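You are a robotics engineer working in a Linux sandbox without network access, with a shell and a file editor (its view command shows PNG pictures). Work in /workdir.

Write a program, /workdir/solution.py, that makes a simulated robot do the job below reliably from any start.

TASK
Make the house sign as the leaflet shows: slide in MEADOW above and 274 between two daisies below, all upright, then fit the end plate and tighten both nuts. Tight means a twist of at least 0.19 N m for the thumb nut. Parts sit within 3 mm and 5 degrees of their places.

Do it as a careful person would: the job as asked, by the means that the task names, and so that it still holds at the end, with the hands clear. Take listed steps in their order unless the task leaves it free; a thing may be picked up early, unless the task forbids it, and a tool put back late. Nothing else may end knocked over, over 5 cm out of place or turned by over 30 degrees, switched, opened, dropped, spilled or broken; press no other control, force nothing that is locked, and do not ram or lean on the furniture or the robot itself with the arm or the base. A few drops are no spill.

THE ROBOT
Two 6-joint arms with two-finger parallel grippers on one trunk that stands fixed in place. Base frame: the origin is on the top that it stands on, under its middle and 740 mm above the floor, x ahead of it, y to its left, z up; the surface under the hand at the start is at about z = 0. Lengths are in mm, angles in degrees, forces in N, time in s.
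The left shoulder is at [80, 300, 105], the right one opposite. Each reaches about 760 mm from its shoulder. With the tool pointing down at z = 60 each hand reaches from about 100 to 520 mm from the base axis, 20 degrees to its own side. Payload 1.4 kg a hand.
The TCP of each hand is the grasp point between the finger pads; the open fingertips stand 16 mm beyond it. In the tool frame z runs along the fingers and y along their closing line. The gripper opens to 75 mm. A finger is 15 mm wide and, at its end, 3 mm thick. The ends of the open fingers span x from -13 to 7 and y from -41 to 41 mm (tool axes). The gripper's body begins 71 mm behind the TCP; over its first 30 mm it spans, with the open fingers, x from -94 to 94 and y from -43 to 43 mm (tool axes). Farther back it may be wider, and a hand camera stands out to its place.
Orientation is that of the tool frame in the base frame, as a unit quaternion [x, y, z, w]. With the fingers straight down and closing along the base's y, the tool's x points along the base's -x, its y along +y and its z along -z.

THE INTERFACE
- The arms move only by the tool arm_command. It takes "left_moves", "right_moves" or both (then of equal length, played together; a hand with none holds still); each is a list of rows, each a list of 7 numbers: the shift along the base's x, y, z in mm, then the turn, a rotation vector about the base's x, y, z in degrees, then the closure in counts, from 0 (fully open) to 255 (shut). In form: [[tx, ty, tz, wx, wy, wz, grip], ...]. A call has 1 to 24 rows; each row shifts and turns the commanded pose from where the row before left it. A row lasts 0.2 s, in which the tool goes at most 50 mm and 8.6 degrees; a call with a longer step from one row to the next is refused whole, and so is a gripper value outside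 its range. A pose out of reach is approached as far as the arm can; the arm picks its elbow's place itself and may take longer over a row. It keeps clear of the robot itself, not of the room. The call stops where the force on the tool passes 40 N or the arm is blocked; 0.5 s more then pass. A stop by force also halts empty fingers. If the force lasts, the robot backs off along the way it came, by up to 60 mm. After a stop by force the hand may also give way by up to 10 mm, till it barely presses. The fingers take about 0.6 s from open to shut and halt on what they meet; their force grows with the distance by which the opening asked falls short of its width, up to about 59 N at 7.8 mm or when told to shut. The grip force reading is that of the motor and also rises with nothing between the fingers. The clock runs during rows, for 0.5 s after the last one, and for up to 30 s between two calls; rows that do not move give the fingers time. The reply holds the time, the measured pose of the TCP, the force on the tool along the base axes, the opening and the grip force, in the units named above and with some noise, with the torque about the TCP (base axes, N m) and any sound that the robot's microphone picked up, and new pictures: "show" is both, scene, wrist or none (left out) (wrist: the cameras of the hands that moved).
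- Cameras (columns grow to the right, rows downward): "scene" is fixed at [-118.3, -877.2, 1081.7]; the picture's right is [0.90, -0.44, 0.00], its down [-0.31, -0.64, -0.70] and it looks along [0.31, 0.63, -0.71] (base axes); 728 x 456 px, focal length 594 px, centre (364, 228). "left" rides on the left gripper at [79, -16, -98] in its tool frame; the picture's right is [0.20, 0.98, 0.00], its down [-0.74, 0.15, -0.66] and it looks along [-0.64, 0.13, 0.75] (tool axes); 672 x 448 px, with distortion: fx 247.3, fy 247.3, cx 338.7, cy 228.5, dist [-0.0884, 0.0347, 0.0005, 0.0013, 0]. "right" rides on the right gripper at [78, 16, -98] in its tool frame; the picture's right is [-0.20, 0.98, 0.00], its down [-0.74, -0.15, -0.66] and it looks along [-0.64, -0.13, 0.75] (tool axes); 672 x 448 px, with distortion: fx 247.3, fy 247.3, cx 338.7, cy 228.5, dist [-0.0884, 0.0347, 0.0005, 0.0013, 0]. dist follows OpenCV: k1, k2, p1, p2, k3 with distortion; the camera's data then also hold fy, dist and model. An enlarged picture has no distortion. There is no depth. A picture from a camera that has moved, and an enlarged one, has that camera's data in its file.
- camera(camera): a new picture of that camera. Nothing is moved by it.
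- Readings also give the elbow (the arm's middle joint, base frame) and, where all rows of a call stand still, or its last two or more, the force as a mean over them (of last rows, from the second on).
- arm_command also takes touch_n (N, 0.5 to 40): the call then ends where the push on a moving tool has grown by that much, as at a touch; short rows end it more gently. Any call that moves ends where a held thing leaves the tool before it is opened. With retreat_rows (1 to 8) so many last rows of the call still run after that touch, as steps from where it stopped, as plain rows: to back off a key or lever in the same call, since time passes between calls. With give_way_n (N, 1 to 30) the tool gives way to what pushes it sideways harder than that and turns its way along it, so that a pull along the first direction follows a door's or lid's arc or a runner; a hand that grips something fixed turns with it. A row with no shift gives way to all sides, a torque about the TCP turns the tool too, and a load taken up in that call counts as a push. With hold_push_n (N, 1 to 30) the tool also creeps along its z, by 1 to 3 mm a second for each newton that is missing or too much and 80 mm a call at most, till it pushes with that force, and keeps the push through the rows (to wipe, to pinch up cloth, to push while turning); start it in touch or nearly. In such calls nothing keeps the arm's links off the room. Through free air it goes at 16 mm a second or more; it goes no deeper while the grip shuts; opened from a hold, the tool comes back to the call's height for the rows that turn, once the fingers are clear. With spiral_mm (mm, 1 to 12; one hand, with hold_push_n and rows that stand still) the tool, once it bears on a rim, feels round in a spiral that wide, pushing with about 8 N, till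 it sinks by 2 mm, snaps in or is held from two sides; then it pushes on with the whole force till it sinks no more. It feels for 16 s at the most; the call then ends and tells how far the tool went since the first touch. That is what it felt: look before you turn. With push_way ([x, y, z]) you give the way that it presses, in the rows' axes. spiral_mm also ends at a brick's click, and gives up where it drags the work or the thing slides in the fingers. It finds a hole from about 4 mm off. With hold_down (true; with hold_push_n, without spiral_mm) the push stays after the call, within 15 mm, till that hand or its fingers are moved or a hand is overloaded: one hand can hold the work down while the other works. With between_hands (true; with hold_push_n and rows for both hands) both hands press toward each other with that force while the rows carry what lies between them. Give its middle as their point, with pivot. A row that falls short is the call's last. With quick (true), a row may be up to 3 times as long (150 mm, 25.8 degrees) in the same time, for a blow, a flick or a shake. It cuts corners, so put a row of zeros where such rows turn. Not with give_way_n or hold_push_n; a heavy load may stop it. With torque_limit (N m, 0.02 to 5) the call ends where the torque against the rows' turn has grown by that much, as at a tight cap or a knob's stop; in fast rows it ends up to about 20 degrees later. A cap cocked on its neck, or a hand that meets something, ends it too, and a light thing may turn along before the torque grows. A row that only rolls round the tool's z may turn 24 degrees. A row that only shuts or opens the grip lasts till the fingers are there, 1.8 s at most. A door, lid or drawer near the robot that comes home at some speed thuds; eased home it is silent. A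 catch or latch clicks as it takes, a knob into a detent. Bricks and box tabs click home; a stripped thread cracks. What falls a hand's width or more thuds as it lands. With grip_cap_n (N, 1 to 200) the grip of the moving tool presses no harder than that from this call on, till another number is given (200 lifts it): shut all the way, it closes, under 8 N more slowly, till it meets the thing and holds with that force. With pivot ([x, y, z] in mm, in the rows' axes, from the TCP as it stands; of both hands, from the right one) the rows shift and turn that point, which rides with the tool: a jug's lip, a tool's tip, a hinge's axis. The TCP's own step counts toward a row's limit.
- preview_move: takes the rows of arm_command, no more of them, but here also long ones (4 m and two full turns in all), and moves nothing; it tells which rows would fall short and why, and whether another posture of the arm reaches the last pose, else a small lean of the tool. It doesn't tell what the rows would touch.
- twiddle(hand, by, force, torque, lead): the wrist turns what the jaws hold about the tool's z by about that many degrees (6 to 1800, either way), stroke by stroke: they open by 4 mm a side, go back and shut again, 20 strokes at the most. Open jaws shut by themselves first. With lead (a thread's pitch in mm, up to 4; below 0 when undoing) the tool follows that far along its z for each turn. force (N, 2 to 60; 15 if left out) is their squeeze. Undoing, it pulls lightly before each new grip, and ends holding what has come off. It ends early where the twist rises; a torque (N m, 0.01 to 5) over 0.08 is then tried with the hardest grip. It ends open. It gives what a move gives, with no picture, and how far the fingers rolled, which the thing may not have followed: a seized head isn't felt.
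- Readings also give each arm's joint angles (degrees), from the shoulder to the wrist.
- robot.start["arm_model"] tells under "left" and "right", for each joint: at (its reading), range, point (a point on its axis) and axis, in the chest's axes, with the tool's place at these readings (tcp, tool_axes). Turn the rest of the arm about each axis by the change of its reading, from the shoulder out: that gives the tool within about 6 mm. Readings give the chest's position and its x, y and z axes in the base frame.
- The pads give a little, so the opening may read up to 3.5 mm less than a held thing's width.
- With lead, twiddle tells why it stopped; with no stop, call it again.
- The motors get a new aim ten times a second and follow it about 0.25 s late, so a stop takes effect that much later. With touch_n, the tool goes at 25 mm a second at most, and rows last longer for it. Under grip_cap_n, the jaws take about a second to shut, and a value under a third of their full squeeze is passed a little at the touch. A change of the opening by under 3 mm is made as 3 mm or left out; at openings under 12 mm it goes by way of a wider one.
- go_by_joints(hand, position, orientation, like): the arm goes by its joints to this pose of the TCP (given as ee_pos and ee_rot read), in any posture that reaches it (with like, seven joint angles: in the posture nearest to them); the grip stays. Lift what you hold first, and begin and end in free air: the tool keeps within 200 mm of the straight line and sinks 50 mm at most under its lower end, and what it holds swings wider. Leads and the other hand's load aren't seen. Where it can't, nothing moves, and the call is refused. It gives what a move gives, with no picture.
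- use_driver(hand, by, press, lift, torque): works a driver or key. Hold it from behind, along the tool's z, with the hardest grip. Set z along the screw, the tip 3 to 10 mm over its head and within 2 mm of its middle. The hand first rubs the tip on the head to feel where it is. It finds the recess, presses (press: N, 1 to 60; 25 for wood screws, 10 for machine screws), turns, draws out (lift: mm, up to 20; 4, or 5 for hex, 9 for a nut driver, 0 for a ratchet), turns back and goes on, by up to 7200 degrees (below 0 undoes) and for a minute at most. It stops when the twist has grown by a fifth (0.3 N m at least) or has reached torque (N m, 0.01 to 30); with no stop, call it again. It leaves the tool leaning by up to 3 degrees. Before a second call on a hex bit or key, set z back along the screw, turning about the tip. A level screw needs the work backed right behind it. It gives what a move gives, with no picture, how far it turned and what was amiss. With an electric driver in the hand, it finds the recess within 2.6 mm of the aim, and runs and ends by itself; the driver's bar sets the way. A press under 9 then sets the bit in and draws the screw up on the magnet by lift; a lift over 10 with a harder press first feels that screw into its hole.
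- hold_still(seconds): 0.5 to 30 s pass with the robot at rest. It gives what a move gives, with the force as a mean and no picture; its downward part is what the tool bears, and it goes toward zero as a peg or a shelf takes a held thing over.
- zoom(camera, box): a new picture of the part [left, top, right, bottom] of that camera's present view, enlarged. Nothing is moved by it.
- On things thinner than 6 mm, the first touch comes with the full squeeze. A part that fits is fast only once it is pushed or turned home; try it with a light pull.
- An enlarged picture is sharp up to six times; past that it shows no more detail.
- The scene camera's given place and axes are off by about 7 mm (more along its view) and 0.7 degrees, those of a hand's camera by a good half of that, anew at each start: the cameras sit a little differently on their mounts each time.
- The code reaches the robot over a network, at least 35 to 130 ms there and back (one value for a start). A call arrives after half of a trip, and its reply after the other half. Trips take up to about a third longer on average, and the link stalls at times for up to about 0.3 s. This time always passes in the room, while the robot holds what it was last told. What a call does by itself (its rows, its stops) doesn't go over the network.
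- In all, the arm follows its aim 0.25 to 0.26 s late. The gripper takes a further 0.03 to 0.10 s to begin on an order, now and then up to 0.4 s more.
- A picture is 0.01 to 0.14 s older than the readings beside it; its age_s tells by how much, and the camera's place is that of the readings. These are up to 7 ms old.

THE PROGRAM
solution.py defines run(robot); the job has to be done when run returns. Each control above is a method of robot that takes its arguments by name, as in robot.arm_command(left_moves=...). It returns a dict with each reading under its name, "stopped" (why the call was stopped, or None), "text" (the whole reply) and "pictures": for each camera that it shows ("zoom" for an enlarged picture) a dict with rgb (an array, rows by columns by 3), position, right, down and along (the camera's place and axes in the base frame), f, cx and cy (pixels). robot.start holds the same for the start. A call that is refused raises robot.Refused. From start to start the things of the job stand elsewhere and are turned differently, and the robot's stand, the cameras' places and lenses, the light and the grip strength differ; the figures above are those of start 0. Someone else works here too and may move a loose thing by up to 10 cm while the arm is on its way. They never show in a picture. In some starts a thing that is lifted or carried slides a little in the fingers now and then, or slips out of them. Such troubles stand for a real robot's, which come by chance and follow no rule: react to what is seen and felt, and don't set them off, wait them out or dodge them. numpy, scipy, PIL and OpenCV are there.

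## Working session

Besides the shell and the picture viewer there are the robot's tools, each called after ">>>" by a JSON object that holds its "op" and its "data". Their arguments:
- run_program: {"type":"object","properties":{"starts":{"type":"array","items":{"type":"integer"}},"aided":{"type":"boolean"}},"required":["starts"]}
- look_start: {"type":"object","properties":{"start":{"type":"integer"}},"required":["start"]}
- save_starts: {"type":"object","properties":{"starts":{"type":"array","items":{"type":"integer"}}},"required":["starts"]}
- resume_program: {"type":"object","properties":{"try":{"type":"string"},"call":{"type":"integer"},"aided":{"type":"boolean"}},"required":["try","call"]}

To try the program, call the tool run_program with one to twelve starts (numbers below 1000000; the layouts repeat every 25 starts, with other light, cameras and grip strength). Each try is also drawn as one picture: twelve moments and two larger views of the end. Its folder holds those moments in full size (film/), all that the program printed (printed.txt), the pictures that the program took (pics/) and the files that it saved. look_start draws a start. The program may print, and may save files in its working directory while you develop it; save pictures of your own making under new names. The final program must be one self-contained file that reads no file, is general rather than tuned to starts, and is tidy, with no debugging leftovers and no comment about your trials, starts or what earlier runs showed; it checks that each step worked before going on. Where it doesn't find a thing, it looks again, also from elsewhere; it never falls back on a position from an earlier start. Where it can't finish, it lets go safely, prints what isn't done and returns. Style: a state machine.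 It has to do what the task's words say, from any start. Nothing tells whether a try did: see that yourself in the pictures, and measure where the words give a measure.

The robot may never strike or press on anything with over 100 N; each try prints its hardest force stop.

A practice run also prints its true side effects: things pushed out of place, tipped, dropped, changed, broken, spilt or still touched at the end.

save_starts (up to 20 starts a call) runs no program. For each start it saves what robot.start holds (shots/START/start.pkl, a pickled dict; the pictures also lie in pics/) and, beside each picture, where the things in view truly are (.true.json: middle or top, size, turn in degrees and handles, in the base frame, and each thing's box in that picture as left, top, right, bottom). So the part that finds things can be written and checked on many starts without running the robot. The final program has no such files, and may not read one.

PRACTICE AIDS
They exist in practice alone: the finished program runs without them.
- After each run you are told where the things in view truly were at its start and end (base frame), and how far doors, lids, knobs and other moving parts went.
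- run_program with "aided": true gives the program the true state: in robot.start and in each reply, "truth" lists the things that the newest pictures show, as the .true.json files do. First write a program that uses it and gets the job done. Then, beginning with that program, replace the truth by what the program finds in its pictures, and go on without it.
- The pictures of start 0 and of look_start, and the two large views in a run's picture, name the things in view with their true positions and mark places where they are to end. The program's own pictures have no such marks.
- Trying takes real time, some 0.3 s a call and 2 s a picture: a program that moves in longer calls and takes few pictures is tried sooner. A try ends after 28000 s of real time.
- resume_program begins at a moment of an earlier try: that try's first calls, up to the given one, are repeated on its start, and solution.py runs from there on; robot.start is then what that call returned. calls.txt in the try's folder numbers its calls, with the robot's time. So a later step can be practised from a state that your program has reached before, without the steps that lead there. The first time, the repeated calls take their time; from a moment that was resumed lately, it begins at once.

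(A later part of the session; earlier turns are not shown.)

```bash
cd /workdir && cat src/e_find.py
```

```text
# ---------------------------------------------------------------- finding things in a picture

BLUE, YELLOW, RED = (-0.75, -1.1), (-0.3, 1.2), (-0.55, 1.1)
FINGER_OUTLINES = {
    -1: ([(6.6, 3.4, 12.4), (6.6, 4.5, 6.1), (6.6, 5.9, -1.5), (6.6, 7.2, -10.1), (6.6, 11.4, -21.1), (6.6, 17, -34.3)],
         [(5, 0.7, 16.1), (0.2, 1, 17.7), (-8.2, 1.8, 22.2), (-12.7, 1.8, 18.4), (-19, 2, 13), (-28, 2.4, 5.3)],
         [(6.4, 2.9, 14.4), (6.4, 2, 14.8)]),
    1: ([(6.6, 1.7, 13.2), (6.6, 2.7, 7.8), (6.6, 3.9, 1.2), (6.6, 5, -6.6), (6.6, 7.8, -16.1), (6.6, 13, -27.9)],
        [(5, -1, 14.6), (0.2, -0.8, 15.4), (-8.2, 1.1, 18.8), (-12.7, 1.4, 14.6), (-19, 1.6, 8.8), (-28, 2.5, 0.6)],
        [(6.5, -0.1, 14.4), (6.4, 1.2, 14.8)])}


def painted_face(label):
    """Brightness and warmth of a tile's face, at 2 cells a mm about its middle (rows along x)."""
    face = np.zeros((161, 161, 2), np.float32)
    face[:, round(80 + 2 * BAND_Y):], face[:, :round(80 + 2 * WAVE_Y)] = YELLOW, BLUE
    for width, *points in GLYPHS.get(label, ()):
        cells = np.round(80 + 2 * np.reshape(points, (-1, 2))[:, ::-1]).astype(np.int32)
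        cv2.polylines(face, [cells], False, RED if label == "daisy" else BLUE, round(2 * width - 1))
    if label == "daisy":
        cv2.circle(face, (83, 80), 8, YELLOW, -1)
    return cv2.GaussianBlur(face, (0, 0), 2)


def unit(patches):
    """Patches (..., samples, channels) as zero-mean unit vectors, for correlation."""
    centred = (patches - patches.mean(-2, keepdims=True)).reshape(patches.shape[:-2] + (-1,))
    return centred / (length(centred)[..., None] + 1e-6)


FACE_POINTS = grid(np.arange(-15, 15.1, 1.5), np.arange(-25.5, 25.6, 1.5), [TILE_THICK])
ON_GLYPH = np.abs(FACE_POINTS[:, 1] - 1.5) < 17
FACES = np.array([painted_face(label)[tuple((80 + 2 * FACE_POINTS[:, :2]).astype(int).T)] for label in GLYPHS])


class Plan:
    """Colours on a level grid (rows along x), and where they are seen."""

    def __init__(self, colour, seen, xs, ys):
        self.colour, self.seen, self.xs, self.ys = colour, seen, xs, ys
        self.cell = xs[1] - xs[0]
        self.layers = np.dstack([colour[..., 0] * seen, colour[..., 1] * seen, seen]).astype(np.float32)

    def without(self, mask):
        return Plan(self.colour, self.seen & ~mask, self.xs, self.ys)

    def mean(self, pattern, reach, yaw):
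        """Mean brightness and warmth, and the share that is seen, under a pattern of a thing's own x and y."""
        steps = self.cell * np.arange(-(reach // self.cell) - 1, reach // self.cell + 2)
        x, y = np.meshgrid(steps, steps, indexing="ij")
        cosine, sine = np.cos(np.radians(yaw)), np.sin(np.radians(yaw))
        kernel = pattern(cosine * x + sine * y, cosine * y - sine * x).astype(np.float32)
        bright, warm, count = cv2.split(cv2.filter2D(self.layers, -1, kernel, borderType=cv2.BORDER_CONSTANT))
        return bright / np.maximum(count, 0.5), warm / np.maximum(count, 0.5), count / kernel.sum()

    def peaks(self, scores, yaws, least, spacing, most):
        """Poses of the highest local maxima of scores (yaw, x, y)."""
        scores = np.array(scores, np.float32)
        best, size = scores.max(0), int(spacing / self.cell) * 2 + 1
        found = np.argwhere((best == cv2.dilate(best, np.ones((size, size)))) & (best > least))
        found = sorted(found, key=lambda cell: -best[tuple(cell)])[:most]
        return [flat(self.xs[i], self.ys[j], yaws[scores[:, i, j].argmax()]) for i, j in found]

    def spot(self, label):
        """Likely places of a kind of thing."""
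        return self.spot_tiles() if label in WIDTHS else self.spot_nuts() if label == "nut" else self.spot_slabs(label)

    def spot_tiles(self):
        """Tiles have a yellow band, a white middle and a blue wave."""
        scores = {}
        for yaw in range(0, 180, 15):
            top, middle, bottom = (self.mean(lambda x, y: (np.abs(x) < 16.5) & (np.abs(y - at) < half), 32, yaw)
                                   for at, half in ((24, 3.3), (0, 20), (-24, 3.3)))
            for heading, band, wave in ((yaw, top, bottom), (yaw + 180, bottom, top)):
                least = np.minimum.reduce([band[1] - middle[1] + 0.2, middle[1] - wave[1], 1.5 * (middle[0] - wave[0])])
                scores[heading] = (least + 0.15 * (band[1] - wave[1])) * (np.minimum(top[2], bottom[2]) > 0.5)
        return self.peaks(list(scores.values()), list(scores), 0.22, 12, 24)

    def spot_nuts(self):
        """Nuts are discs that are warmer in colour than all around them."""
        _, warm, share = self.mean(lambda x, y: np.hypot(x, y) < 10.5, 11, 0)
        around = [self.mean(lambda x, y: np.hypot(x - 22, y) < 5.5, 27, yaw)[1] for yaw in range(0, 360, 60)]
        return self.peaks([(warm - np.sort(around, 0)[-2]) * (share > 0.7)], [0], 0.12, 14, 14)

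    def spot_slabs(self, label):
        """The frame and the plate are rectangles that are colder in colour than their surroundings."""
        (a, b), yaws, scores = SHAPES[label].half, np.arange(0, 180, 5), []
        for yaw in yaws:
            def warmth(pattern):
                return self.mean(pattern, np.hypot(a, b) + 15, yaw)[1:]
            inside, share = warmth(lambda x, y: (np.abs(x) < a) & (np.abs(y) < b))
            sides = [warmth(lambda x, y: (np.abs(k * x - a - 8) < 6) & (np.abs(y) < b))[0] for k in (1, -1)]
            sides += [warmth(lambda x, y: (np.abs(k * y - b - 8) < 6) & (np.abs(x) < a))[0] for k in (1, -1)]
            scores.append((np.sort(sides, 0)[:3].mean(0) - inside) * (share > 0.6))
        places = self.peaks(scores, yaws, 0.1, 30, 6)
        return places if label == "plate" else places + [place @ turn(2, 180) for place in places]


def window(view, middle, reach, cell, height):
    """The plan at a height around a place, cut down to what the view shows of it; None if nothing."""
    xs, ys = (middle[k] + np.arange(-reach, reach + 0.1, cell) for k in range(2))
    colour, seen = view.plan(inv(view.camera) @ shift(z=height), xs, ys)
    seen &= np.hypot(xs[:, None] - view.camera[0, 3], ys - view.camera[1, 3]) < 2.4 * view.camera[2, 3]
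    if seen.sum() * cell ** 2 < 1000:
        return None
    rows, columns = (slice(k.min(), k.max() + 2) for k in np.nonzero(seen))
    return Plan(colour[rows, columns], seen[rows, columns], xs[rows], ys[columns])


def match_face(view, places, labels):
    """Correlation of the picture with tile faces at several places: of the whole, and of the glyph."""
    uv = view.pixels(apply(places, FACE_POINTS))
    patches = view.sample(view.blurred(0.7 * view.scale(places[0])), uv)[..., :2]
    seen = view.shows(uv).mean(0) > 0.7
    if seen.mean() < 0.5:
        return np.zeros((2, len(places), len(labels)))
    faces = FACES[[list(GLYPHS).index(label) for label in labels]]
    return np.array([unit(patches[:, part]) @ unit(faces[:, part]).T for part in (seen, seen & ON_GLYPH)])


def edge_stages(view, shape, place, *reaches):
    """Fitting stages that search so many mm, but two pixels at least."""
    return [(shape.edges, max(2.0, round(reach * view.scale(place))), None) for reach in reaches]


def fit_tile(view, expected, spread):
    """The tile near a place in the camera's frame, with the label that its face shows."""
    labels, place, ray = list(GLYPHS), expected, expected[:3, 3] + TILE_THICK * expected[:3, 2]
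    for step in (1, 0.4):
        nudges = step * grid((-3, 0, 3), (-3, 0, 3), (-7, 0, 7), (-0.06, 0, 0.06))
        places = shift(*(nudges[:, 3:] * ray).T) @ place @ flat(*nudges[:, :3].T)
        whole = match_face(view, places, labels)[0]
        at, which = np.unravel_index(whole.argmax(), whole.shape)
        place = places[at]
        if whole.max() < 0.5:
            return None
    fit = view.fit(expected, edge_stages(view, SHAPES[labels[which]], place, 3, 2, 1, 1), spread, place)
    whole, glyph = match_face(view, fit.in_camera[None], labels)[:, 0]
    second, first = np.argsort(glyph)[-2:]
    sure = whole[first] > 0.7 and glyph[first] > max(0.6, glyph[second] + 0.1) and fit.share > 0.7
    return fit.named(labels[first], sure and WIDTHS[labels[first]] == WIDTHS[labels[which]])


def fit_nut(view, place, spread):
    """A nut: first its rim against all that is less warm, then all its edges."""
    def rim(eye):
        edges = SHAPES["nut"].edges(eye)
        far_side = ((eye - edges[:, :3]) * edges[:, 6:]).sum(1) < 0
        return edges[(length(edges[:, :2]) > 6) & (far_side | (edges[:, 2] == NUT_BOSS))]
    stages = [(rim, max(2.0, round(reach * view.scale(place))), -WARMTH) for reach in (6, 3, 2)]
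    return view.fit(place, stages + edge_stages(view, SHAPES["nut"], place, 1.2, 0.8), (*spread[:5], 0.01))


def fit_loose_nut(view, place, spread):
    fit = fit_nut(view, place, spread)
    rings = np.array([circle(0, 0, NUT_HEIGHT, radius, 12)[:, :3] for radius in (1.2, 7.5)])
    hole, top = np.median(view.sample(view.colour, view.pixels(apply(fit.in_camera, rings)))[..., 0], 1)
    return fit.named("nut", fit.share > 0.7 and fit.count > 50 and top - hole > 0.12)


def fit_stud(view, place):
    """The stud whose axis is near the z axis of a place; only its place in plan is free."""
    edges = SHAPES["stud"].edges
    stages = [(edges, max(2.0, round(reach * view.scale(place))), -WARMTH) for reach in (2.5, 1.5)]
    fit = view.fit(place, stages + [(edges, 2.0, None)], (2, 2, 0.01, 0.01, 0.01, 0.01))
    return fit.named("stud", fit.share > 0.7)


def fit_slab(view, label, place, spread, thorough=False):
    """The frame or the plate: first its outline against the wood, then all its edges, if need be from other starts."""
    shape, scale = SHAPES[label], view.scale(place)
    reaches = [round(reach * scale) for reach in 1.5 * spread[0] / np.array([1, 2, 4]) if reach > max(2, 2.5 / scale)]
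    stages = edge_stages(view, shape, place, 2, 1.5, 1, 0.7)
    fit = view.fit(place, [(shape.outline, reach, WARMTH) for reach in reaches] + stages, spread)
    if fit.merit < 0.94 and (fit.share > 0.45 or thorough):
        for start in itertools.chain([place], view.likely_places(shape, fit.in_camera if fit.share > 0.5 else place, 10)):
            fit = max(fit, view.fit(place, stages, spread, start), key=lambda fit: fit.merit)
            if fit.merit > 0.94:
                break
    return fit.named(label, fit.share > 0.7 and fit.count > 110)


def fit_thing(view, label, T, spread):
    """The fit of a thing that is expected near the pose T; None if the view does not bear it out."""
    place = inv(view.camera) @ T
    if label in WIDTHS:
        return fit_tile(view, place, spread)
    return fit_loose_nut(view, place, spread) if label == "nut" else fit_slab(view, label, place, spread)


def fit_outline(view, label, place, spread):
    """The fit of a thing whose identity is known."""
    if label == "nut":
        return fit_nut(view, place, spread)
    return view.fit(place, edge_stages(view, SHAPES[label], place, 4, 2, 1, 0.7), spread)


def fit_known(view, label, T, spread):
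    """The fit of a thing that should be at the pose T; its edges will do where glare hides the rest."""
    fit = fit_thing(view, label, T, spread)
    if fit:
        return fit if fit.label == label else None
    fit = fit_outline(view, label, inv(view.camera) @ T, spread)
    return fit.named(label, fit.share > 0.8 and fit.count > 40)


def fit_held(view, label, hold, mount):
    """A thing between the fingers, which may have slid along their faces; None if it is not seen."""
    closing = np.abs(hold[:3, 1]) > 0.7
    spread = (3, 3, 3, 3, 3) if label == "nut" else np.r_[np.where(closing, 0.8, 5), np.where(closing, 6, 0.8)]
    best = Fit(None, None)
    for x, z, pitch in sorted(grid((0, -7, 7), (0, 6), (0, -12, 12, -24, 24)), key=length):
        slide = shift(x, 0, z + TIP - 4) @ turn(1, pitch) @ shift(z=4 - TIP)
        fit = fit_outline(view, label, inv(mount) @ slide @ inv(hold), spread)
        best = max(best, fit, key=lambda fit: fit.share)
        if best.share > 0.87:
            break
    return best.named(label, best.share > 0.65)


def find(view, label, middle, reach, spread, base=0.0):
    """Fits of the things of a kind that lie at the height `base` around a place."""
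    top, cell = (9, 2.0) if label == "nut" else (8, 3.0)
    plan = window(view, middle, reach, cell, base + top)
    fits = [fit_thing(view, label, shift(z=base) @ place, spread) for place in (plan.spot(label) if plan else [])]
    kept = []
    for fit in sorted(filter(None, fits), key=lambda fit: -fit.count):
        if all(length(fit.in_camera[:3, 3] - other.in_camera[:3, 3]) > 20 for other in kept):
            kept.append(fit)
    return kept


def find_mount(view, side):
    """Pose of a hand camera in its tool frame, from the outline of the open fingers; None if unclear."""
    edges = []
    for finger, lines in FINGER_OUTLINES.items():
        for line, outward, step in zip(lines, (finger * Y, -finger * Y, Z), (1.2, 1.2, 0.23)):
            points = (np.array(line) + OPEN / 2 * Y) * (1, finger, 1)
            edges += [segment(a, b, outward, step) for a, b in zip(points, points[1:])]
    edges, expected = np.vstack(edges) * np.tile((1, side, 1), 3), inv(nominal_mount(side))
    nudges = grid(range(-10, 11), range(-9, 10), range(-10, 11, 2)) @ expected[:3, :3]
    normals = 2 * view.edge_normals(expected, edges[::3])[1]
    uv = view.pixels(apply(expected, edges[::3, :3] + nudges[:, None]))
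    brightness = cv2.GaussianBlur(view.colour[..., 0], (0, 0), 1)
    contrast = np.clip(view.sample(brightness, uv + normals) - view.sample(brightness, uv - normals), -0.3, 0.5)
    fit = view.fit(expected, [(lambda eye: edges, reach, BRIGHTNESS) for reach in (4, 3, 2, 2)],
                   (10, 10, 10, 0.3, 0.3, 0.3), start=expected @ shift(*nudges[contrast.mean(1).argmax()]))
    return inv(fit.in_camera) if fit.share > 0.8 else None


def hide_hand(view, mount, gap):
    for side in (1, -1):
        hull = finger_hull(side, gap)
        view.hide(apply(inv(mount), (hull[:, None] + grid((-1.5, 1.5), (-2, 2), (1,))).reshape(-1, 3)))
    view.hide(apply(inv(mount), corners(box(-90, 14, -60, 60, -100, -58))))
```

```bash
cd /workdir && cat src/f_world.py
```

```text
# ---------------------------------------------------------------- what is known of the table

SYMMETRY = {"plate": 180, "nut": 0.001}
CELL = 5.0
MAP_X, MAP_Y = np.arange(-150, 850, CELL), np.arange(-900, 900, CELL)


def motions(T):
    """The six small motions of a frame, as rows of shift, spin and a point on the spin's axis."""
    return np.c_[np.kron(np.eye(2), T[:3, :3].T), np.tile(T[:3, 3], (6, 1))]


def felt_at(T, rows):
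    """The twists that such motions give to a pose, as columns."""
    shifts = rows[:, :3] + np.cross(np.radians(rows[:, 3:6]), T[:3, 3] - rows[:, 6:])
    return np.c_[shifts @ T[:3, :3], rows[:, 3:6] @ T[:3, :3]].T


class HandEye:
    """A hand camera at the moment of one picture."""
    UNSTEADY = np.array([1, 1, 1, 0.2, 0.2, 0.2])

    def __init__(self, arm):
        self.owner, self.q, self.terms, self.known_for = arm, arm.q, arm.error_terms(arm.q), None

    def camera(self):
        arm = self.owner
        if self.known_for is not arm.error:
            links = arm.footing() @ arm.chain(self.q + (self.terms * arm.error[:18].reshape(3, 6)).sum(0))
            tool = links[-1] @ twist(arm.error[18:24])
            joints = np.tile([motions(link)[3 + axis] for link, axis in zip(links, JOINT_AXES)], (3, 1))
            joints[:, 3:6] *= self.terms.reshape(18, 1)
            self.motions = np.vstack([joints, motions(tool), motions(shift(*arm.base))])
            self.pose, self.known_for = tool @ arm.mount, arm.error
        return self.pose


class SceneEye:
    """The fixed camera, with the error of its given pose."""
    UNSTEADY = np.array([1, 1, 3, 0.05, 0.05, 0.05])
    ERROR_MEAN, ERROR_SPREAD = np.zeros(6), np.array([6, 6, 12, 0.6, 0.6, 0.6])

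    def __init__(self, picture):
        axes = Rotation.from_matrix(np.c_[picture["right"], picture["down"], picture["along"]]).as_matrix()
        self.given, self.error, self.owner = pose(axes, picture["position"]), np.zeros(6), self
        self.motions = motions(self.given)

    def camera(self):
        return self.given @ twist(self.error)


class Mark:
    """A thing at one place of rest, with the fits that show it there."""

    def __init__(self, label, T):
        self.label, self.pose, self.sightings = label, flat(T[0, 3], T[1, 3], yaw_of(T)), []

    def facing(self, T):
        """Of the poses that look alike, the one nearest to T."""
        period = SYMMETRY.get(self.label, 360)
        return self.pose @ turn(2, period * np.round((yaw_of(T) - yaw_of(self.pose)) / period))

    def matches(self, T, within):
        return apart(self.pose, T) < within and abs(wrap(yaw_of(T) - yaw_of(self.facing(T)))) < 3 + within / 4

    def add(self, fit):
        wobble = felt_at(fit.pose, motions(fit.eye.camera())) * fit.eye.UNSTEADY
        floor = np.array([0.3, 0.3, 0.3 + 0.004 * length(fit.in_camera[:3, 3]), 0.3, 0.3, 0.1])
        spread = inv(fit.information + 1e-4 * np.eye(6)) + wobble @ wobble.T + np.diag(floor ** 2)
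        self.sightings = self.sightings[:20] + self.sightings[20:][-50:] + [(fit, inv(spread))]


class Perch(Mark):
    """A thing that lies on top of something or leans on it; it is of no use for the calibration."""

    def __init__(self, label, T):
        super().__init__(label, T)
        self.pose = T

    def add(self, fit):
        self.pose = fit.pose


def calibrate(owners, marks, rounds):
    """Adjust the errors of the arms and of the scene camera, and the marks, until all sightings agree."""
    edges = np.cumsum([0] + [len(owner.error) for owner in owners])
    parts, n = {owner: slice(a, b) for owner, a, b in zip(owners, edges, edges[1:])}, edges[-1]
    stiffness = np.concatenate([owner.ERROR_SPREAD for owner in owners]) ** -2.0
    for _ in range(rounds):
        A, followers = np.diag(stiffness), []
        b = stiffness * np.concatenate([owner.ERROR_MEAN - owner.error for owner in owners])
        for mark in marks:
            N, g = np.diag(np.r_[np.zeros(n), [1e-6] * 3]), np.zeros(n + 3)
            for fit, weight in mark.sightings:
                eye, seen = fit.eye, fit.pose
                T = mark.facing(seen)
                residual, J = untwist(inv(T) @ seen), np.zeros((6, n + 3))
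                J[:, parts[eye.owner]] = felt_at(T, eye.motions)
                J[:2, n:n + 2], J[5, n + 2] = -T[:2, :2].T, -1
                weighted = J.T @ weight / (1 + residual @ weight @ residual / 12)
                N, g = N + weighted @ J, g - weighted @ residual
            K = np.linalg.solve(N[n:, n:], np.c_[N[n:, :n], g[n:]])
            A, b = A + N[:n, :n] - N[:n, n:] @ K[:, :n], b + g[:n] - N[:n, n:] @ K[:, n]
            followers.append(K)
        step = np.linalg.solve(A, b)
        for owner in owners:
            owner.error = owner.error + step[parts[owner]]
        for mark, K in zip(marks, followers):
            dx, dy, dyaw = K[:, n] - K[:, :n] @ step
            mark.pose = shift(dx, dy) @ mark.pose @ turn(2, dyaw)


def disc(radius):
    size = 2 * round(radius / CELL) + 1
    return cv2.getStructuringElement(cv2.MORPH_ELLIPSE, (size, size))


def distance_to(mask):
    return CELL * cv2.distanceTransform(np.uint8(~mask), cv2.DIST_L2, cv2.DIST_MASK_PRECISE)


def cells(points):
    """Map indices of points."""
    return tuple(np.clip(np.round((points[..., k] - axis[0]) / CELL), 0, len(axis) - 1).astype(int)
                 for k, axis in enumerate((MAP_X, MAP_Y)))


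def footprint(T, half):
    local = (np.dstack(np.meshgrid(MAP_X, MAP_Y, indexing="ij")) - T[:2, 3]) @ levelled(T)[:2, :2]
    return (np.abs(local) < half).all(-1)


def mosaic(views, bare):
    """The table from above with colours counted from those of the `bare` cells, and where it is wood."""
    looks, wood = np.zeros((2, *bare.shape), np.float32)
    total = np.zeros((*bare.shape, 3), np.float32)
    for view in views:
        colour, seen = view.plan(inv(view.camera), MAP_X, MAP_Y)
        slant = np.hypot(MAP_X[:, None] - view.camera[0, 3], MAP_Y - view.camera[1, 3]) / view.camera[2, 3]
        seen &= slant < 2.4
        if (seen & bare).sum() > 150:
            colour[..., 2] += colour[..., 1] / 2
            colour -= np.median(colour[seen & bare], 0)
            weight = seen * (1 + slant ** 2) ** -1.5
            looks += weight
            total += weight[..., None] * np.clip(colour, -0.6, 0.6)
            wood += weight * ((np.abs(colour[..., 2] - 0.05) < 0.125) & (np.abs(colour[..., 0] + 0.12) < 0.58))
    plan = Plan(total / np.maximum(looks, 1e-6)[..., None], looks > 0, MAP_X, MAP_Y)
    return plan, cv2.medianBlur(np.uint8(wood > 0.35 * looks), 3) > 0


class Room:
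    """Where the table is bare, and how high all that is not part of the job may stand."""

    def __init__(self, wood, world):
        arms, marks, things = world.arms, world.marks, world.covered(14)
        chest = np.mean([arm.base for arm in arms], 0)
        feet = np.any([footprint(shift(*place), half) for place, half in
                       [(chest, (70, 60))] + [(arm.footing()[:3, 3] + arm.base, (50, 110)) for arm in arms]], 0)
        stand = footprint(shift(chest[0] - 30, chest[1]), (110, 330)) | feet
        parts = cv2.connectedComponents(cv2.morphologyEx(np.uint8(wood | things), cv2.MORPH_OPEN, disc(12)))[1]
        table = np.isin(parts, parts[things]) & (parts > 0)
        _, parts, sizes, _ = cv2.connectedComponentsWithStats(np.uint8(~table & ~stand))
        tall = (parts > 0) & (sizes[parts, cv2.CC_STAT_AREA] * CELL ** 2 > 12000)
        depth = distance_to(~tall) - distance_to(tall)
        self.heights = np.maximum(np.minimum(3 * (depth + 30), 12 * (depth + 6)), 10 * (~table & ~stand))
        among = np.zeros(wood.shape, np.uint8)
        places = np.c_[cells(np.array([mark.pose[:2, 3] for mark in marks]))[::-1]]
        cv2.fillConvexPoly(among, cv2.convexHull(places.astype(np.int32)), 1)
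        self.table, self.bare = table, table & ~feet & (self.heights < 1) & (distance_to(among > 0) < 45)

    def intrusion(self, points):
        """Mean depth of points (..., n, 3) under those heights."""
        return np.clip(self.heights[cells(points)] - np.maximum(points[..., 2], 0), 0, 200).mean(-1)


# How far a pose may differ from the expected one, along and about the thing's own axes.
ROUGH, LEVEL, NEAR, ASKEW = (10, 10, 25, 3, 3, 8), (10, 10, 8, 1.5, 1.5, 5), (8, 8, 4, 1, 1, 8), (8, 8, 10, 15, 15, 8)
STEADY, IN_CHANNEL = (5, 5, 2, 0.4, 0.4, 2), (8, 1.5, 0.5, 0.5, 0.5, 3)
ON_STUD, ON_STUDS = (1, 1, 5, 1, 1, 1), (1, 1, 5, 3, 8, 1)


class World:
    """The arms, the cameras, and the marks of all things that have been found."""

    def __init__(self, robot):
        self.robot, self.arms = robot, [Arm(robot, "left"), Arm(robot, "right")]
        self.scene = SceneEye(robot.start["pictures"]["scene"])
        self.marks, self.former, self.last_seen = [], [], {}
        self.frame_label, self.room = "frame", None
        self.lenses = {arm: View(robot.start["pictures"][arm.name], None) for arm in self.arms}

    def look(self, arm=None, box=None):
        """A new view of a hand camera or of the scene camera, whole or a box of it enlarged."""
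        name = arm.name if arm else "scene"
        reply = self.robot.camera(camera=name) if box is None else self.robot.zoom(camera=name, box=box)
        picture = reply["pictures"][name if box is None else "zoom"]
        if not arm:
            return View(picture, self.scene)
        view = View(picture, HandEye(arm))
        hide_hand(view, arm.mount, arm.gap)
        return view

    def look_around(self, arm, label, place):
        """Fits of the things of a kind around a place, on the table or on top of others."""
        is_frame = label == self.frame_label
        for x, y, reach in [(0, 0, 140 + length(SHAPES[label].half)), *grid((-60, 60), (-60, 60), [90])]:
            middle = place + (x, y)
            view = self.close_up(arm, apply(shift(*middle), corners(box(-reach, reach, -reach, reach, 0, 20))))
            for base in (0,) if is_frame else (0, 18):
                fits = find(view, label, middle, reach, LEVEL if is_frame else ASKEW, base)
                note("around", view, fits, *[f"{fit.label} {fit.pose[:3, 3]}" for fit in fits])
                yield from (fit for fit in fits if fit.label == label and fit.share > (0.82 if is_frame else 0))

    def find_mount(self, arm, wide, close):
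        """Find the camera's place on the hand from views of the open fingers, and mask them anew."""
        for view in wide + close:
            view.free[:] = 1
        nominal = nominal_mount(arm.side)
        mounts = [untwist(inv(nominal) @ T) for T in (find_mount(view, arm.side) for view in wide) if T is not None]
        if not mounts:
            raise Setback(f"the {arm.name} camera does not show its fingers")
        arm.mount, arm.error = nominal @ twist(np.median(mounts, 0)), arm.error.copy()
        for view in wide + close:
            hide_hand(view, arm.mount, OPEN)

    def close_up(self, arm, points):
        """An enlarged view that holds some points, as far as the camera sees them."""
        lens = self.lenses[arm]
        uv = np.clip(lens.pixels(apply(inv(arm.tool() @ arm.mount), points)), 0, lens.size)
        half = np.clip((np.ptp(uv, axis=0) / lens.size).max(), 0.2, 0.9) * lens.size / 2
        middle = np.clip((uv.min(0) + uv.max(0)) / 2, half, lens.size - half)
        return self.look(arm, np.round(np.r_[middle - half, middle + half]).astype(int).tolist())

    @property
    def frame(self):
        return self.all(self.frame_label)[0]

    def all(self, label):
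        return sorted((mark for mark in self.marks if mark.label == label), key=lambda mark: -len(mark.sightings))

    def record(self, fit, within):
        """Add a fit to the mark that it matches, or else to a new one."""
        mark = next((mark for mark in self.all(fit.label) if mark.matches(fit.pose, within)), None)
        if mark is None:
            mark = Mark(fit.label, fit.pose)
            self.marks.append(mark)
        mark.add(fit)
        return mark

    def record_close(self, fit):
        """Record a fit that was made from near enough to tell whether the thing lies flat on the table."""
        if fit.pose[2, 3] > 6 or tilt_of(fit.pose) > 7:
            self.marks.append(Perch(fit.label, fit.pose))
        else:
            self.record(fit, 20)

    def retire(self, mark):
        """The thing has left this place; its sightings still serve the calibration."""
        if mark in self.marks:
            self.marks.remove(mark)
            self.last_seen[mark.label] = mark.pose
            self.former += [mark] * (len(mark.sightings) > 1)

    def close_frame(self):
        """From now on the frame is known with its end plate."""
        frame = self.frame
        self.frame_label = frame.label = "closed frame"

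    def calibrate(self, rounds=2):
        calibrate([*self.arms, self.scene], [mark for mark in self.marks + self.former if mark.sightings], rounds)

    def take_in_tiles(self, views):
        """Find the tiles in views, calibrating as they come, and sort the fits anew at the end."""
        for view in views:
            for fit in find(view, "M", view.camera[:2, 3], 2.4 * view.camera[2, 3], ROUGH):
                self.record(fit, 50)
            self.calibrate()
        fits = [fit for mark in self.marks if mark.label in WIDTHS for fit, _ in mark.sightings]
        self.marks = [mark for mark in self.marks if mark.label not in WIDTHS]
        for fit in sorted(fits, key=lambda fit: length(fit.in_camera[:3, 3])):
            if all(mark.matches(fit.pose, 35) for mark in self.marks if apart(mark.pose, fit.pose) < 35):
                self.record(fit, 35)
        self.calibrate(4)

    def covered(self, margin):
        return np.any([footprint(mark.pose, SHAPES[mark.label].half + margin) for mark in self.marks], 0)

    def take_in_others(self, plan, views, label, count):
        """Mark the places on a plan that the views best bear out as a frame, a plate or a nut."""
        places = plan.without(self.covered(3)).spot(label)
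        borne = [list(filter(None, (fit_thing(view, label, place, LEVEL) for view in views))) for place in places]
        borne = [fits for fits in borne if any(fit.share > 0.82 for fit in fits)]
        for fits in sorted(borne, key=lambda fits: -sum(fit.share - 0.6 for fit in fits))[:count]:
            mark = Mark(label, max(fits, key=lambda fit: fit.count).pose)
            self.marks.append(mark)
            for fit in fits:
                if mark.matches(fit.pose, 20):
                    mark.add(fit)
        self.calibrate()

    def draw_map(self, views, labels):
        """From a mosaic of views, find the things that are no tiles, and the room."""
        tiles = [mark for mark in self.marks if mark.label in WIDTHS]
        if not tiles:
            raise Setback("no tile has been found")
        near, on = (np.any([footprint(tile.pose, reach) for tile in tiles], 0) for reach in (70, 40))
        plan, wood = mosaic(views, near & ~on)
        for label in labels:
            missing = (2 if label == "nut" else 1) - len(self.all(label))
            if missing > 0:
                self.take_in_others(plan, views, label, missing)
        self.room = Room(wood, self)


def inside(mark, T, margin):
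    """Whether a pose lies over a thing's footprint."""
    return (np.abs((inv(levelled(mark.pose)) @ T)[..., :2, 3]) < SHAPES[mark.label].half + margin).all(-1)
```

```bash
cd /workdir && cat src/g_plan.py src/h_work.py
```

```text
# ---------------------------------------------------------------- planning

TRAVEL = 54.0
LEANS = (-30, -15, 0, 15, 30, 41)
REGRASP = 3.0
PAD = np.array([0, 0, 12.0])
NUT_GAP, NUT_TIPS, ARC_STEP = 39.0, RAIL_TOP + PLATE_THICK + 4, 7.5
HAND_BULK = np.vstack([grid((-94, -55, -15, 14), (-43, 0, 43), (-71,)), grid((-94, -44, 6), (-43, 43), (-110,)),
                       grid((55, 97), (-32, 32), (-80, -118)), grid((-84, -4), (-40, 40), (-165, -225))])


def hand_points(gap):
    return np.vstack([finger_hull(1, gap), finger_hull(-1, gap), HAND_BULK])


def nearness(arm, q, points):
    """How badly points of the tool frame crowd the robot's mast and the arm's own foot."""
    x, y, _ = arm.base
    posts = np.array([(0, 0, 55, 56), (0, 0, 24, 400), (x, y, 63, 147), (x, y - 67, 48, 57), (x, y + 67, 48, 57)])
    points = apply(arm.chain(q)[-1], points)[..., None, :]
    clearance = np.maximum(length(points[..., :2] - posts[:, :2]) - posts[:, 2], points[..., 2] - posts[:, 3])
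    return (np.clip(18 - clearance.min((-1, -2)), 0, None) / 6) ** 2


def hover(T):
    """The pose raised so that it can be carried over all the parts."""
    return shift(z=max(TRAVEL - T[2, 3], 28)) @ T


class Step:
    """One part of the job: where it is laid in the frame, and where it ends."""

    def __init__(self, label, laid, final=None, last=False):
        self.label, self.laid, self.final, self.last = label, laid, laid if final is None else final, last

    def __str__(self):
        return {"plate": "the end plate", "nut": "a thumb nut"}.get(self.label, f"the {self.label} tile")

    def on_track(self, T):
        """Whether a pose in the frame lies on the way from where the thing is laid to where it ends."""
        nearest = np.clip(T[:3, 3], *np.sort([self.laid[:3, 3], self.final[:3, 3]], 0))
        turned = wrap(yaw_of(T), SYMMETRY.get(self.label, 360))
        return (np.abs(T[:3, 3] - nearest) < (9, 5, 6)).all() and abs(turned) < 8


def leaflet_steps():
    steps = []
    for y, row in ((CHANNEL_Y, "MEADOW"), (-CHANNEL_Y, ("daisy", "2", "7", "4", "daisy"))):
        for k, label in enumerate(row):
            final = shift(WIDTHS[label] * (k + 0.5) - CHANNEL_END, y, FLOOR)
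            steps.append(Step(label, shift(BAY_X, y, FLOOR), final, k == len(row) - 1))
    steps.append(Step("plate", shift(STUD_X, 0, RAIL_TOP)))
    return steps + [Step("nut", shift(STUD_X, y, STUD_TOP), shift(STUD_X, y, RAIL_TOP + PLATE_THICK))
                    for y in (STUD_Y, -STUD_Y)]


class Grip:
    """A way for one arm to hold a thing: `hold` is the tool's pose in the thing's frame."""

    def __init__(self, arm, label, side, lean):
        self.arm, self.label, self.lean = arm, label, lean
        across = side % 180 == 90
        self.width = {"nut": 2 * NUT_RADIUS, "plate": 14.0}.get(label) or (WIDTHS[label] if across else TILE_LENGTH)
        self.gap = min(self.width + 16, OPEN)
        self.hold = upright(side, lean) @ shift(*-PAD)
        self.level = {"nut": 4.5, "plate": PLATE_THICK + 2.5}.get(label, 2.0)
        self.hold[2, 3] += self.level - self.tips()
        self.fits_frame = lean == 0 if label == "nut" else across and -15 <= lean <= 30
        self.cost = 0.6 * (lean / 30) ** 2 + 0.5 * (lean < -15)

    def tips(self):
        """Height of the fingertips over the thing's underside."""
        return apply(self.hold, finger_hull(1, self.width))[:, 2].min()

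    def holds(self):
        """Whether the shut fingers stand as far apart as the thing is wide."""
        return -5 < self.arm.gap - self.width < 2


def grips(arms, label):
    sides = {"nut": range(0, 360, 30), "plate": (90, 270)}.get(label, range(0, 360, 90))
    return [Grip(arm, label, side, lean) for arm in arms for side in sides for lean in LEANS]


class Planner:
    """Chooses grips, places to put a thing down for a new grip, views, and ways through the air."""

    def __init__(self, world):
        self.world, self.shunned, self.parks = world, [], {}

    def effort(self, arm, tools, gap, lift=TRAVEL):
        """How awkward it is to work at tool poses and `lift` mm over them; infinite out of reach."""
        q = arm.solve(np.stack([tools, shift(z=lift) @ tools]))
        slack = np.minimum(q - JOINT_LOW, JOINT_HIGH - q).min(0)
        cost = 2 * (np.clip(1 - slack / (10, 10, 12, 4, 10, 12), 0, None) ** 2).sum(-1) + 0.3 * (q[0, ..., 5] / 116) ** 2
        cost += 0.05 * np.clip(-q[..., 1].min(0) - 10, 0, None)
        cost += 0.3 * self.world.room.intrusion(apply(tools, hand_points(gap))) + nearness(arm, q, hand_points(gap)).max(0)
        other = next(other for other in self.world.arms if other is not arm)
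        parked = np.linspace(other.base, other.tool(self.parks[other])[:3, 3], 5)[:, :2]
        cost += 0.04 * np.clip(240 - length(tools[..., None, :2, 3] - parked).min(-1), 0, None)
        for who, T in self.shunned:
            alike = (apart(tools, T) < 45) & (np.abs(tools - T)[..., :3, :3].max((-1, -2)) < 0.2)
            cost += 4 * alike * (who is arm)
        return np.where(np.isnan(cost), np.inf, cost)

    def crowding(self, tool, gap, mark):
        """How deep the hand would reach into the other things, with a margin."""
        points, depth = apply(tool, hand_points(gap)), 0
        for other in self.world.marks:
            if other is not mark:
                local, boxes = apply(inv(other.pose), points)[:, None], SHAPES[other.label].boxes
                within = np.minimum(local - boxes[:, 0] + (4, 4, 99), boxes[:, 1] - local + (4, 4, 0)).min(2)
                depth += max(within.max(), 0)
        return depth

    # -- taking and laying

    def spots(self, label, own):
        """Poses on the bare table where a thing can be put down with room for the fingers."""
        radius = length(SHAPES[label].half) + 18
        places = shift(*grid(np.arange(100, 700, 25), np.arange(-700, 701, 25)).T)
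        free = distance_to(~self.world.room.bare)[cells(places[:, :2, 3])] > radius
        for mark in self.world.marks:
            free &= ~inside(mark, places, radius) | (mark is own)
        kept = []
        for place in places[free]:
            if all(apart(place, other) > 60 for other in kept):
                kept.append(place)
        return (np.reshape(kept, (-1, 1, 4, 4)) @ turn(2, np.arange(0, SYMMETRY.get(label, 360), 30))).reshape(-1, 4, 4)

    def at_frame(self, grip, places):
        """Effort of working with a grip at poses in the frame; over a nut the camera should face the frame."""
        tools = places @ grip.hold
        cost = self.effort(grip.arm, self.world.frame.pose @ tools, grip.width, 35) + grip.cost
        if grip.label == "nut":
            cost += (length((tools @ shift(-60))[..., :2, 3] - (100, 0)) / 80) ** 2
        return cost if grip.fits_frame else cost + np.inf

    def laying(self, step, grip):
        """Effort of laying the thing in the frame with a grip, and the best pose for it there."""
        turns = {"nut": np.arange(0, 360, 30), "plate": (0, 180)}.get(step.label, (0,))
        places = step.laid @ turn(2, np.array(turns))
        cost = self.at_frame(grip, places)
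        return cost.min(), places[cost.argmin()]

    def relays(self, step, choices, direct, own):
        """Places for a new grip, the effort that remains from each, and that which remains with each grip."""
        spots = self.spots(step.label, own)
        table = self.taking(choices, spots) + [[2 * (grip.lean > 30)] for grip in choices]
        onward = direct
        for _ in range(3):
            rest = REGRASP + (table + onward[:, None]).min(0)
            onward = np.minimum(direct, (table + rest).min(1, initial=np.inf))
        return spots, rest, onward

    def taking(self, choices, places, lift=TRAVEL):
        """Effort of taking a thing at places with each of some grips."""
        return np.array([self.effort(grip.arm, places @ grip.hold, grip.gap, lift) + grip.cost for grip in choices])

    def choose_grip(self, step, mark):
        """The best grip on a thing where it lies, and the whole effort of the step with it."""
        choices = grips(self.world.arms, step.label)
        taking = self.taking(choices, mark.pose, hover(mark.pose)[2, 3] - mark.pose[2, 3])
        for k in np.flatnonzero(np.isfinite(taking)):
            taking[k] += 0.8 * self.crowding(mark.pose @ choices[k].hold, choices[k].gap, mark)
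        onward = np.array([self.laying(step, grip)[0] for grip in choices])
        if (taking + onward).min() > taking.min() + onward.min() + REGRASP:
            onward = self.relays(step, choices, onward, mark)[2]
        return choices[(taking + onward).argmin()], (taking + onward).min()

    def choose_place(self, step, grip):
        """Where to take a held thing: (True, pose in the frame) or (False, pose on the table)."""
        choices = grips(self.world.arms, step.label)
        direct = np.array([self.laying(step, choice)[0] for choice in choices])
        cost, place = self.laying(step, grip)
        if cost < direct.min() + REGRASP:
            return True, place
        spots, rest, _ = self.relays(step, choices, direct, None)
        here = self.taking([grip], spots)[0] + apart(spots, grip.arm.tool()) / 600
        total = here + np.minimum(rest, 1000)
        if not np.isfinite(min(cost, total.min(initial=np.inf))):
            raise Setback(f"there is no place to take {step} to")
        return (True, place) if cost <= total.min(initial=np.inf) else (False, spots[total.argmin()])

    def choose_drag(self, mark):
        """For a thing too far off to grip well: the shut fingertips on its top, and the pull that brings it in."""
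        arm = min(self.world.arms, key=lambda arm: apart(mark.pose, shift(*arm.base)))
        shape, choices = SHAPES[mark.label], grips(self.world.arms, mark.label)
        x, y = mark.pose[:2, 3] - arm.base[:2]
        if np.hypot(x, y) < 480 or self.taking(choices, mark.pose).min() < 5:
            return None
        outward = flat(*mark.pose[:2, 3], np.degrees(np.arctan2(y, x)))
        spot = apply(inv(mark.pose) @ outward, [8 - shape.half.min(), 0, 0])
        top = max(high[2] for low, high in shape.boxes if (np.abs(spot[:2]) < high[:2] + 3).all())
        leans, rolls = grid(range(10, 61, 10), (-90, -60, 0, 60, 90)).T
        tools = outward @ shift(8 - shape.half.min(), 0, top) @ upright(0, leans) @ turn(2, rolls) @ shift(-2, 0, -TIP)
        cost = self.effort(arm, tools, 0) + leans / 30 + [self.crowding(tool, 0, mark) for tool in tools]
        cost += np.clip(22 - apply(tools, HAND_BULK)[..., 2].min(1), 0, None) / 3
        if not np.isfinite(cost.min()):
            return None
        grip = Grip(arm, mark.label, 0, 0)
        grip.hold = inv(mark.pose) @ tools[cost.argmin()]
        headings, spans = grid(range(-60, 61, 15), range(40, 221, 20)).T
        pulls = -spans[:, None] * (outward @ turn(2, headings))[:, :3, 0]
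        trails = shift(*np.moveaxis(np.linspace(0, pulls, 9)[1:], -1, 0))
        cost = np.minimum(self.taking(choices, trails[-1] @ mark.pose).min(0), 12 + apart(trails[-1] @ mark.pose, shift(*arm.base)) / 50)
        cost += spans / 80 + self.effort(arm, trails[-1] @ mark.pose @ grip.hold, 0)
        cost += 3 * self.world.room.intrusion(apply(trails @ mark.pose, shape.hull(8))).max(0)
        cost += 6 * sum(inside(other, trails @ mark.pose, length(shape.half)).mean(0) + inside(other, trails[-1] @ mark.pose, length(shape.half))
                        for other in self.world.marks if other is not mark)
        return grip, pulls[cost.argmin()]

    # -- working on a thing in the frame

    def handler(self, label, *places):
        """The grip for looking at a thing at poses in the frame, and for pushing or turning it there."""
        foot = self.world.frame.pose @ shift(*places[0][:2, 3])
        arcs = {arm: len(self.arc(arm, foot)) if label == "nut" else 99 for arm in self.world.arms}

        def cost(grip):
            change = np.abs(grip.arm.solve(self.world.frame.pose @ places[0] @ grip.hold) - grip.arm.q).max()
            return self.at_frame(grip, np.array(places)).max() + np.nan_to_num(change) / 150 + 60 / (arcs[grip.arm] + 1)
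        return min((grip for grip in grips(self.world.arms, label) if grip.fits_frame), key=cost)

    def arc(self, arm, foot):
        """The longest clockwise run of tool poses in which the fingers stand around the nut on a stud."""
        tools = shift(*foot[:3, 3]) @ upright(-np.arange(0, 720, ARC_STEP)) @ shift(z=-TIP - NUT_TIPS)
        cost = self.effort(arm, tools, NUT_GAP, 0) + self.world.room.intrusion(apply(tools, hand_points(NUT_GAP)))
        runs = itertools.groupby(range(len(tools)), key=lambda k: cost[k] < cost.min() + 2.5)
        return tools[max((list(run) for free, run in runs if free), key=len, default=[])]

    # -- searching and travelling

    def vantages(self, near):
        """Arms, tool poses and the places they look at: a given place from several sides, then all the table."""
        places = grid(np.arange(60, 850, 140), np.arange(-840, 841, 140))
        places = places[distance_to(self.world.room.table)[cells(places)] < 30]
        places = sorted(places, key=lambda place: length(place - near))
        yaws, leans = grid(range(0, 360, 30), (0, 20, 40)).T
        used = collections.defaultdict(float)
        for place in [near] * 2 + places[:6] + [near] + places[6:] + places:
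            tools = shift(*place) @ upright(yaws, leans) @ shift(18, 0, -110)
            costs = np.array([self.effort(arm, tools, OPEN, 0) + leans / 40 + used[tuple(place)] for arm in self.world.arms])
            which, best = np.unravel_index(costs.argmin(), costs.shape)
            used[tuple(place)] += 3 * (np.abs(wrap(yaws - yaws[best])) < 80)
            if costs.min() < 10:
                yield self.world.arms[which], tools[best], place

    def way(self, arm, goal, load):
        """A path to a posture that keeps the hand and its load off the table and away from tall things."""
        points, ends = np.vstack([hand_points(arm.gap), load]), np.array([arm.q, goal])
        tools = arm.tool(ends)
        lows = apply(tools, points)[..., 2].min(1)
        outward = np.c_[np.cos(np.radians(ends[:, 0])), np.sin(np.radians(ends[:, 0]))]
        radii = ((tools[:, :2, 3] - arm.base[:2]) * outward).sum(1)
        routes = [[]] + [arm.solve(shift(*(outward * (radius - radii)[:, None]).T) @ tools) for radius in (200, 280, 360)]
        best = np.inf, None
        for route in routes:
            path = arm.sweep([q for q in route if not np.isnan(q).any()] + [goal])
            trace = arm.tool(path)
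            sag = np.clip(min(*lows, TRAVEL) - apply(trace, points)[..., 2].min(1), 0, None)
            raised = arm.solve(shift(z=sag) @ trace)
            path = np.where(np.isnan(raised), path, raised)
            swept = apply(arm.tool(path), points)
            cost = (self.world.room.intrusion(swept).sum() if self.world.room else 0) + 0.15 * len(path)
            cost += (np.clip(min(*lows, TRAVEL) - 6 - swept[..., 2].min(1), 0, None) + nearness(arm, path, points)).sum()
            best = min(best, (cost, path), key=lambda pair: pair[0])
        return best[1]


# ---------------------------------------------------------------- moves and measurements that the states share

LOOKOUT = np.array([0, 5, 78, 86, 0, 0.0])
HAND_BOXES = ([0, 0, 360, 240], [312, 0, 672, 240])
LOOSE, HELD, LAID = range(3)


def lookout(arm, azimuth, roll=0):
    """A high posture; its azimuth and roll count away from the other arm."""
    return LOOKOUT + arm.side * np.array([azimuth, 0, 0, 0, 0, roll])


class Worker:
    """The robot at one step of the job, whose thing lies LOOSE, is HELD, or has been LAID in the frame.

    `seen` is the frame's pose as the working arm last saw it, and `rest` the laid thing's pose in the frame."""

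    def __init__(self, robot):
        self.robot, self.world = robot, World(robot)
        self.planner = Planner(self.world)
        self.steps, self.done, self.stage = leaflet_steps(), [], LOOSE
        self.grip = self.aim = self.seen = self.rest = None
        self.misses = 0

    @property
    def step(self):
        return self.steps[0]

    @property
    def arm(self):
        return self.grip.arm

    def load(self, arm):
        """Corners of what an arm holds, in its tool frame."""
        holds = self.stage == HELD and arm is self.arm
        return apply(inv(self.grip.hold), SHAPES[self.grip.label].hull()) if holds else np.zeros((0, 3))

    def lose(self, T):
        """The step's thing has to be sought, first around a pose."""
        self.stage, self.world.last_seen[self.step.label] = LOOSE, T

    # -- moving

    def go(self, arm, posture):
        arm.regain_step()
        if not len(self.load(arm)) and arm.closure:
            arm.want_gap(OPEN)
        elif np.abs(posture - arm.q).max() < 1.5:
            return
        arm.follow(self.planner.way(arm, posture, self.load(arm)))
        arm.regain_step()

    def travel(self, arm, tool):
        """Park the other arm and take this one to a pose in free air; an empty hand opens on its way."""
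        self.aim = None
        for other in self.world.arms:
            if other is not arm:
                self.go(other, self.planner.parks[other])
        self.aim, posture = (arm, tool), arm.solve(tool)
        if np.isnan(posture).any():
            raise Blocked(f"a pose is beyond the {arm.name} arm's reach")
        self.go(arm, posture)

    def rise(self, arm):
        """Straight up, until the fingertips and their load are clear of all the parts."""
        tool = arm.tool()
        lift = TRAVEL - apply(tool, np.vstack([hand_points(arm.gap), self.load(arm)]))[:, 2].min()
        path = arm.solve(shift(z=np.linspace(0, lift, 6)[1:]) @ tool)
        if lift > 3 and not np.isnan(path).all():
            arm.follow(path[~np.isnan(path[:, 0])], free=False)

    def lower(self, tool, pace):
        """Straight down to a pose, unless something is in the way; the height that is left."""
        arm = self.arm
        for height in np.arange(0, max(arm.miss(tool)[0][2] - 4, 1), 18)[::-1]:
            arm.follow(arm.straight(shift(z=height) @ tool, pace), free=False)
            if arm.miss(tool)[0][2] > height + 5:
                break
        note("lowered", *arm.miss(tool), arm.reply[arm.name + "_wrist_force"])
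        return arm.miss(tool)[0][2]

    def pinch(self):
        self.arm.set_gap(0)
        note("gap", self.arm.gap, self.grip.width)
        if not self.grip.holds():
            raise Setback(f"the fingers missed {self.step}")

    def release(self, stage, by=9):
        self.arm.set_gap(self.grip.width + by)
        self.stage = stage
        self.rise(self.arm)

    def thread_on(self, place):
        """Lower the held thing from a pose on the studs' tips until it has slid onto them, feeling round if it catches."""
        arm, tool = self.arm, place @ self.grip.hold
        arm.settle(shift(z=3) @ tool, within=0.6)
        note("over", *arm.miss(shift(z=3) @ tool))
        for radius in (0, 2, 3.5):
            if radius:
                angles = np.radians(np.linspace(0, 720, 23))
                reach, sway = radius * np.sin(angles / 4) ** 0.3, 8 if self.grip.label == "nut" else 1.2
                path = arm.solve(place @ shift(reach * np.cos(angles), reach * np.sin(angles), -4)
                                 @ turn(2, sway * np.sin(1.5 * angles)) @ self.grip.hold)
                arm.follow(np.vstack([arm.q, path[~np.isnan(path[:, 0])]]), free=False)
            if self.lower(shift(z=-8) @ tool, pace=2) < 5:
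                return
        raise Setback(f"{self.step} does not go onto the studs")

    # -- looking

    def scan(self, arm, postures):
        """Whole and enlarged views from postures."""
        wide, close = [], []
        for posture in postures:
            self.go(arm, posture)
            wide.append(self.world.look(arm))
            close += [self.world.look(arm, part) for part in HAND_BOXES]
        self.go(arm, self.planner.parks[arm])
        return wide, close

    def close_up(self, T, margin):
        """An enlarged view of the step's thing at a pose."""
        return self.world.close_up(self.arm, apply(T, SHAPES[self.step.label].hull(margin)))

    def measure_hold(self):
        """Find how the thing now sits in the fingers; the view of it and of what lies below, or None."""
        grip, arm = self.grip, self.arm
        view = self.close_up(arm.tool() @ inv(grip.hold), 30 if grip.label == "nut" else 15)
        fit = fit_held(view, grip.label, grip.hold, arm.mount)
        note("hold", view, [fit], fit and untwist(grip.hold @ arm.mount @ fit.in_camera))
        if fit:
            grip.hold = inv(arm.mount @ fit.in_camera)
            grip.fits_frame &= -0.5 < grip.tips() < grip.level + 4.5 and abs(tilt_of(grip.hold) - 180 + abs(grip.lean)) < 12
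            return view

    def measure_frame(self, T):
        """Look at the frame's open end, leaving out the step's thing at the pose T and the nuts that are on."""
        world, frame = self.world, self.world.frame
        view = world.close_up(self.arm, apply(frame.pose, corners(box(40, 170, -90, 90, 0, 45))))
        others = [frame.pose @ step.final for step in self.done if step.label == "nut"]
        view = view.without([apply(place, SHAPES[self.step.label].hull(3)) for place in [T, *others]])
        fit = fit_slab(view, frame.label, inv(view.camera) @ frame.pose, STEADY, thorough=True)
        note("frame", view, [fit], fit and untwist(inv(frame.pose @ shift(131)) @ fit.pose @ shift(131)))
        if not fit or not frame.matches(fit.pose, 8):
            world.retire(frame)
        if not fit:
            raise Blocked("the frame is not seen where it was")
        self.seen = fit.pose
        world.record(fit, 8)
        world.calibrate(1)

    def line_up(self):
        """Measure the held thing and the frame below it from one pose; the view of the thing."""
        view = self.measure_hold()
        if not view or not self.grip.fits_frame:
            self.grip.fits_frame = False
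            raise (Setback if view else Blocked)(f"{self.step} does not sit well in the hand")
        self.measure_frame(self.arm.tool() @ inv(self.grip.hold))
        return view

    def inspect(self, spread, *work):
        """Measure how the thing lies in the frame, with a hand that can also get to the poses `work`."""
        label = self.step.label
        self.grip = self.planner.handler(label, levelled(self.rest), *work)
        self.travel(self.arm, hover(self.world.frame.pose @ levelled(self.rest)) @ self.grip.hold)
        self.measure_frame(self.world.frame.pose @ self.rest)
        view = self.close_up(self.seen @ self.rest, 18)
        if spread is IN_CHANNEL:
            view = view.without(apply(self.seen, corners(box(-106, 106, a - 1, b + 1, LIP_TOP - 3.5, LIP_TOP))) for a, b in LIPS)
        fit = fit_known(view, label, self.seen @ self.rest, spread)
        note("inspect", view, [fit], fit and untwist(inv(self.seen) @ fit.pose), self.arm.name, self.grip.lean)
        if not fit:
            self.misses += 1
            if self.misses % 2 == 0:
                self.lose(self.seen @ self.rest)
            raise Blocked(f"{self.step} is not seen in the frame")
        self.rest, self.misses = inv(self.seen) @ fit.pose, 0
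```

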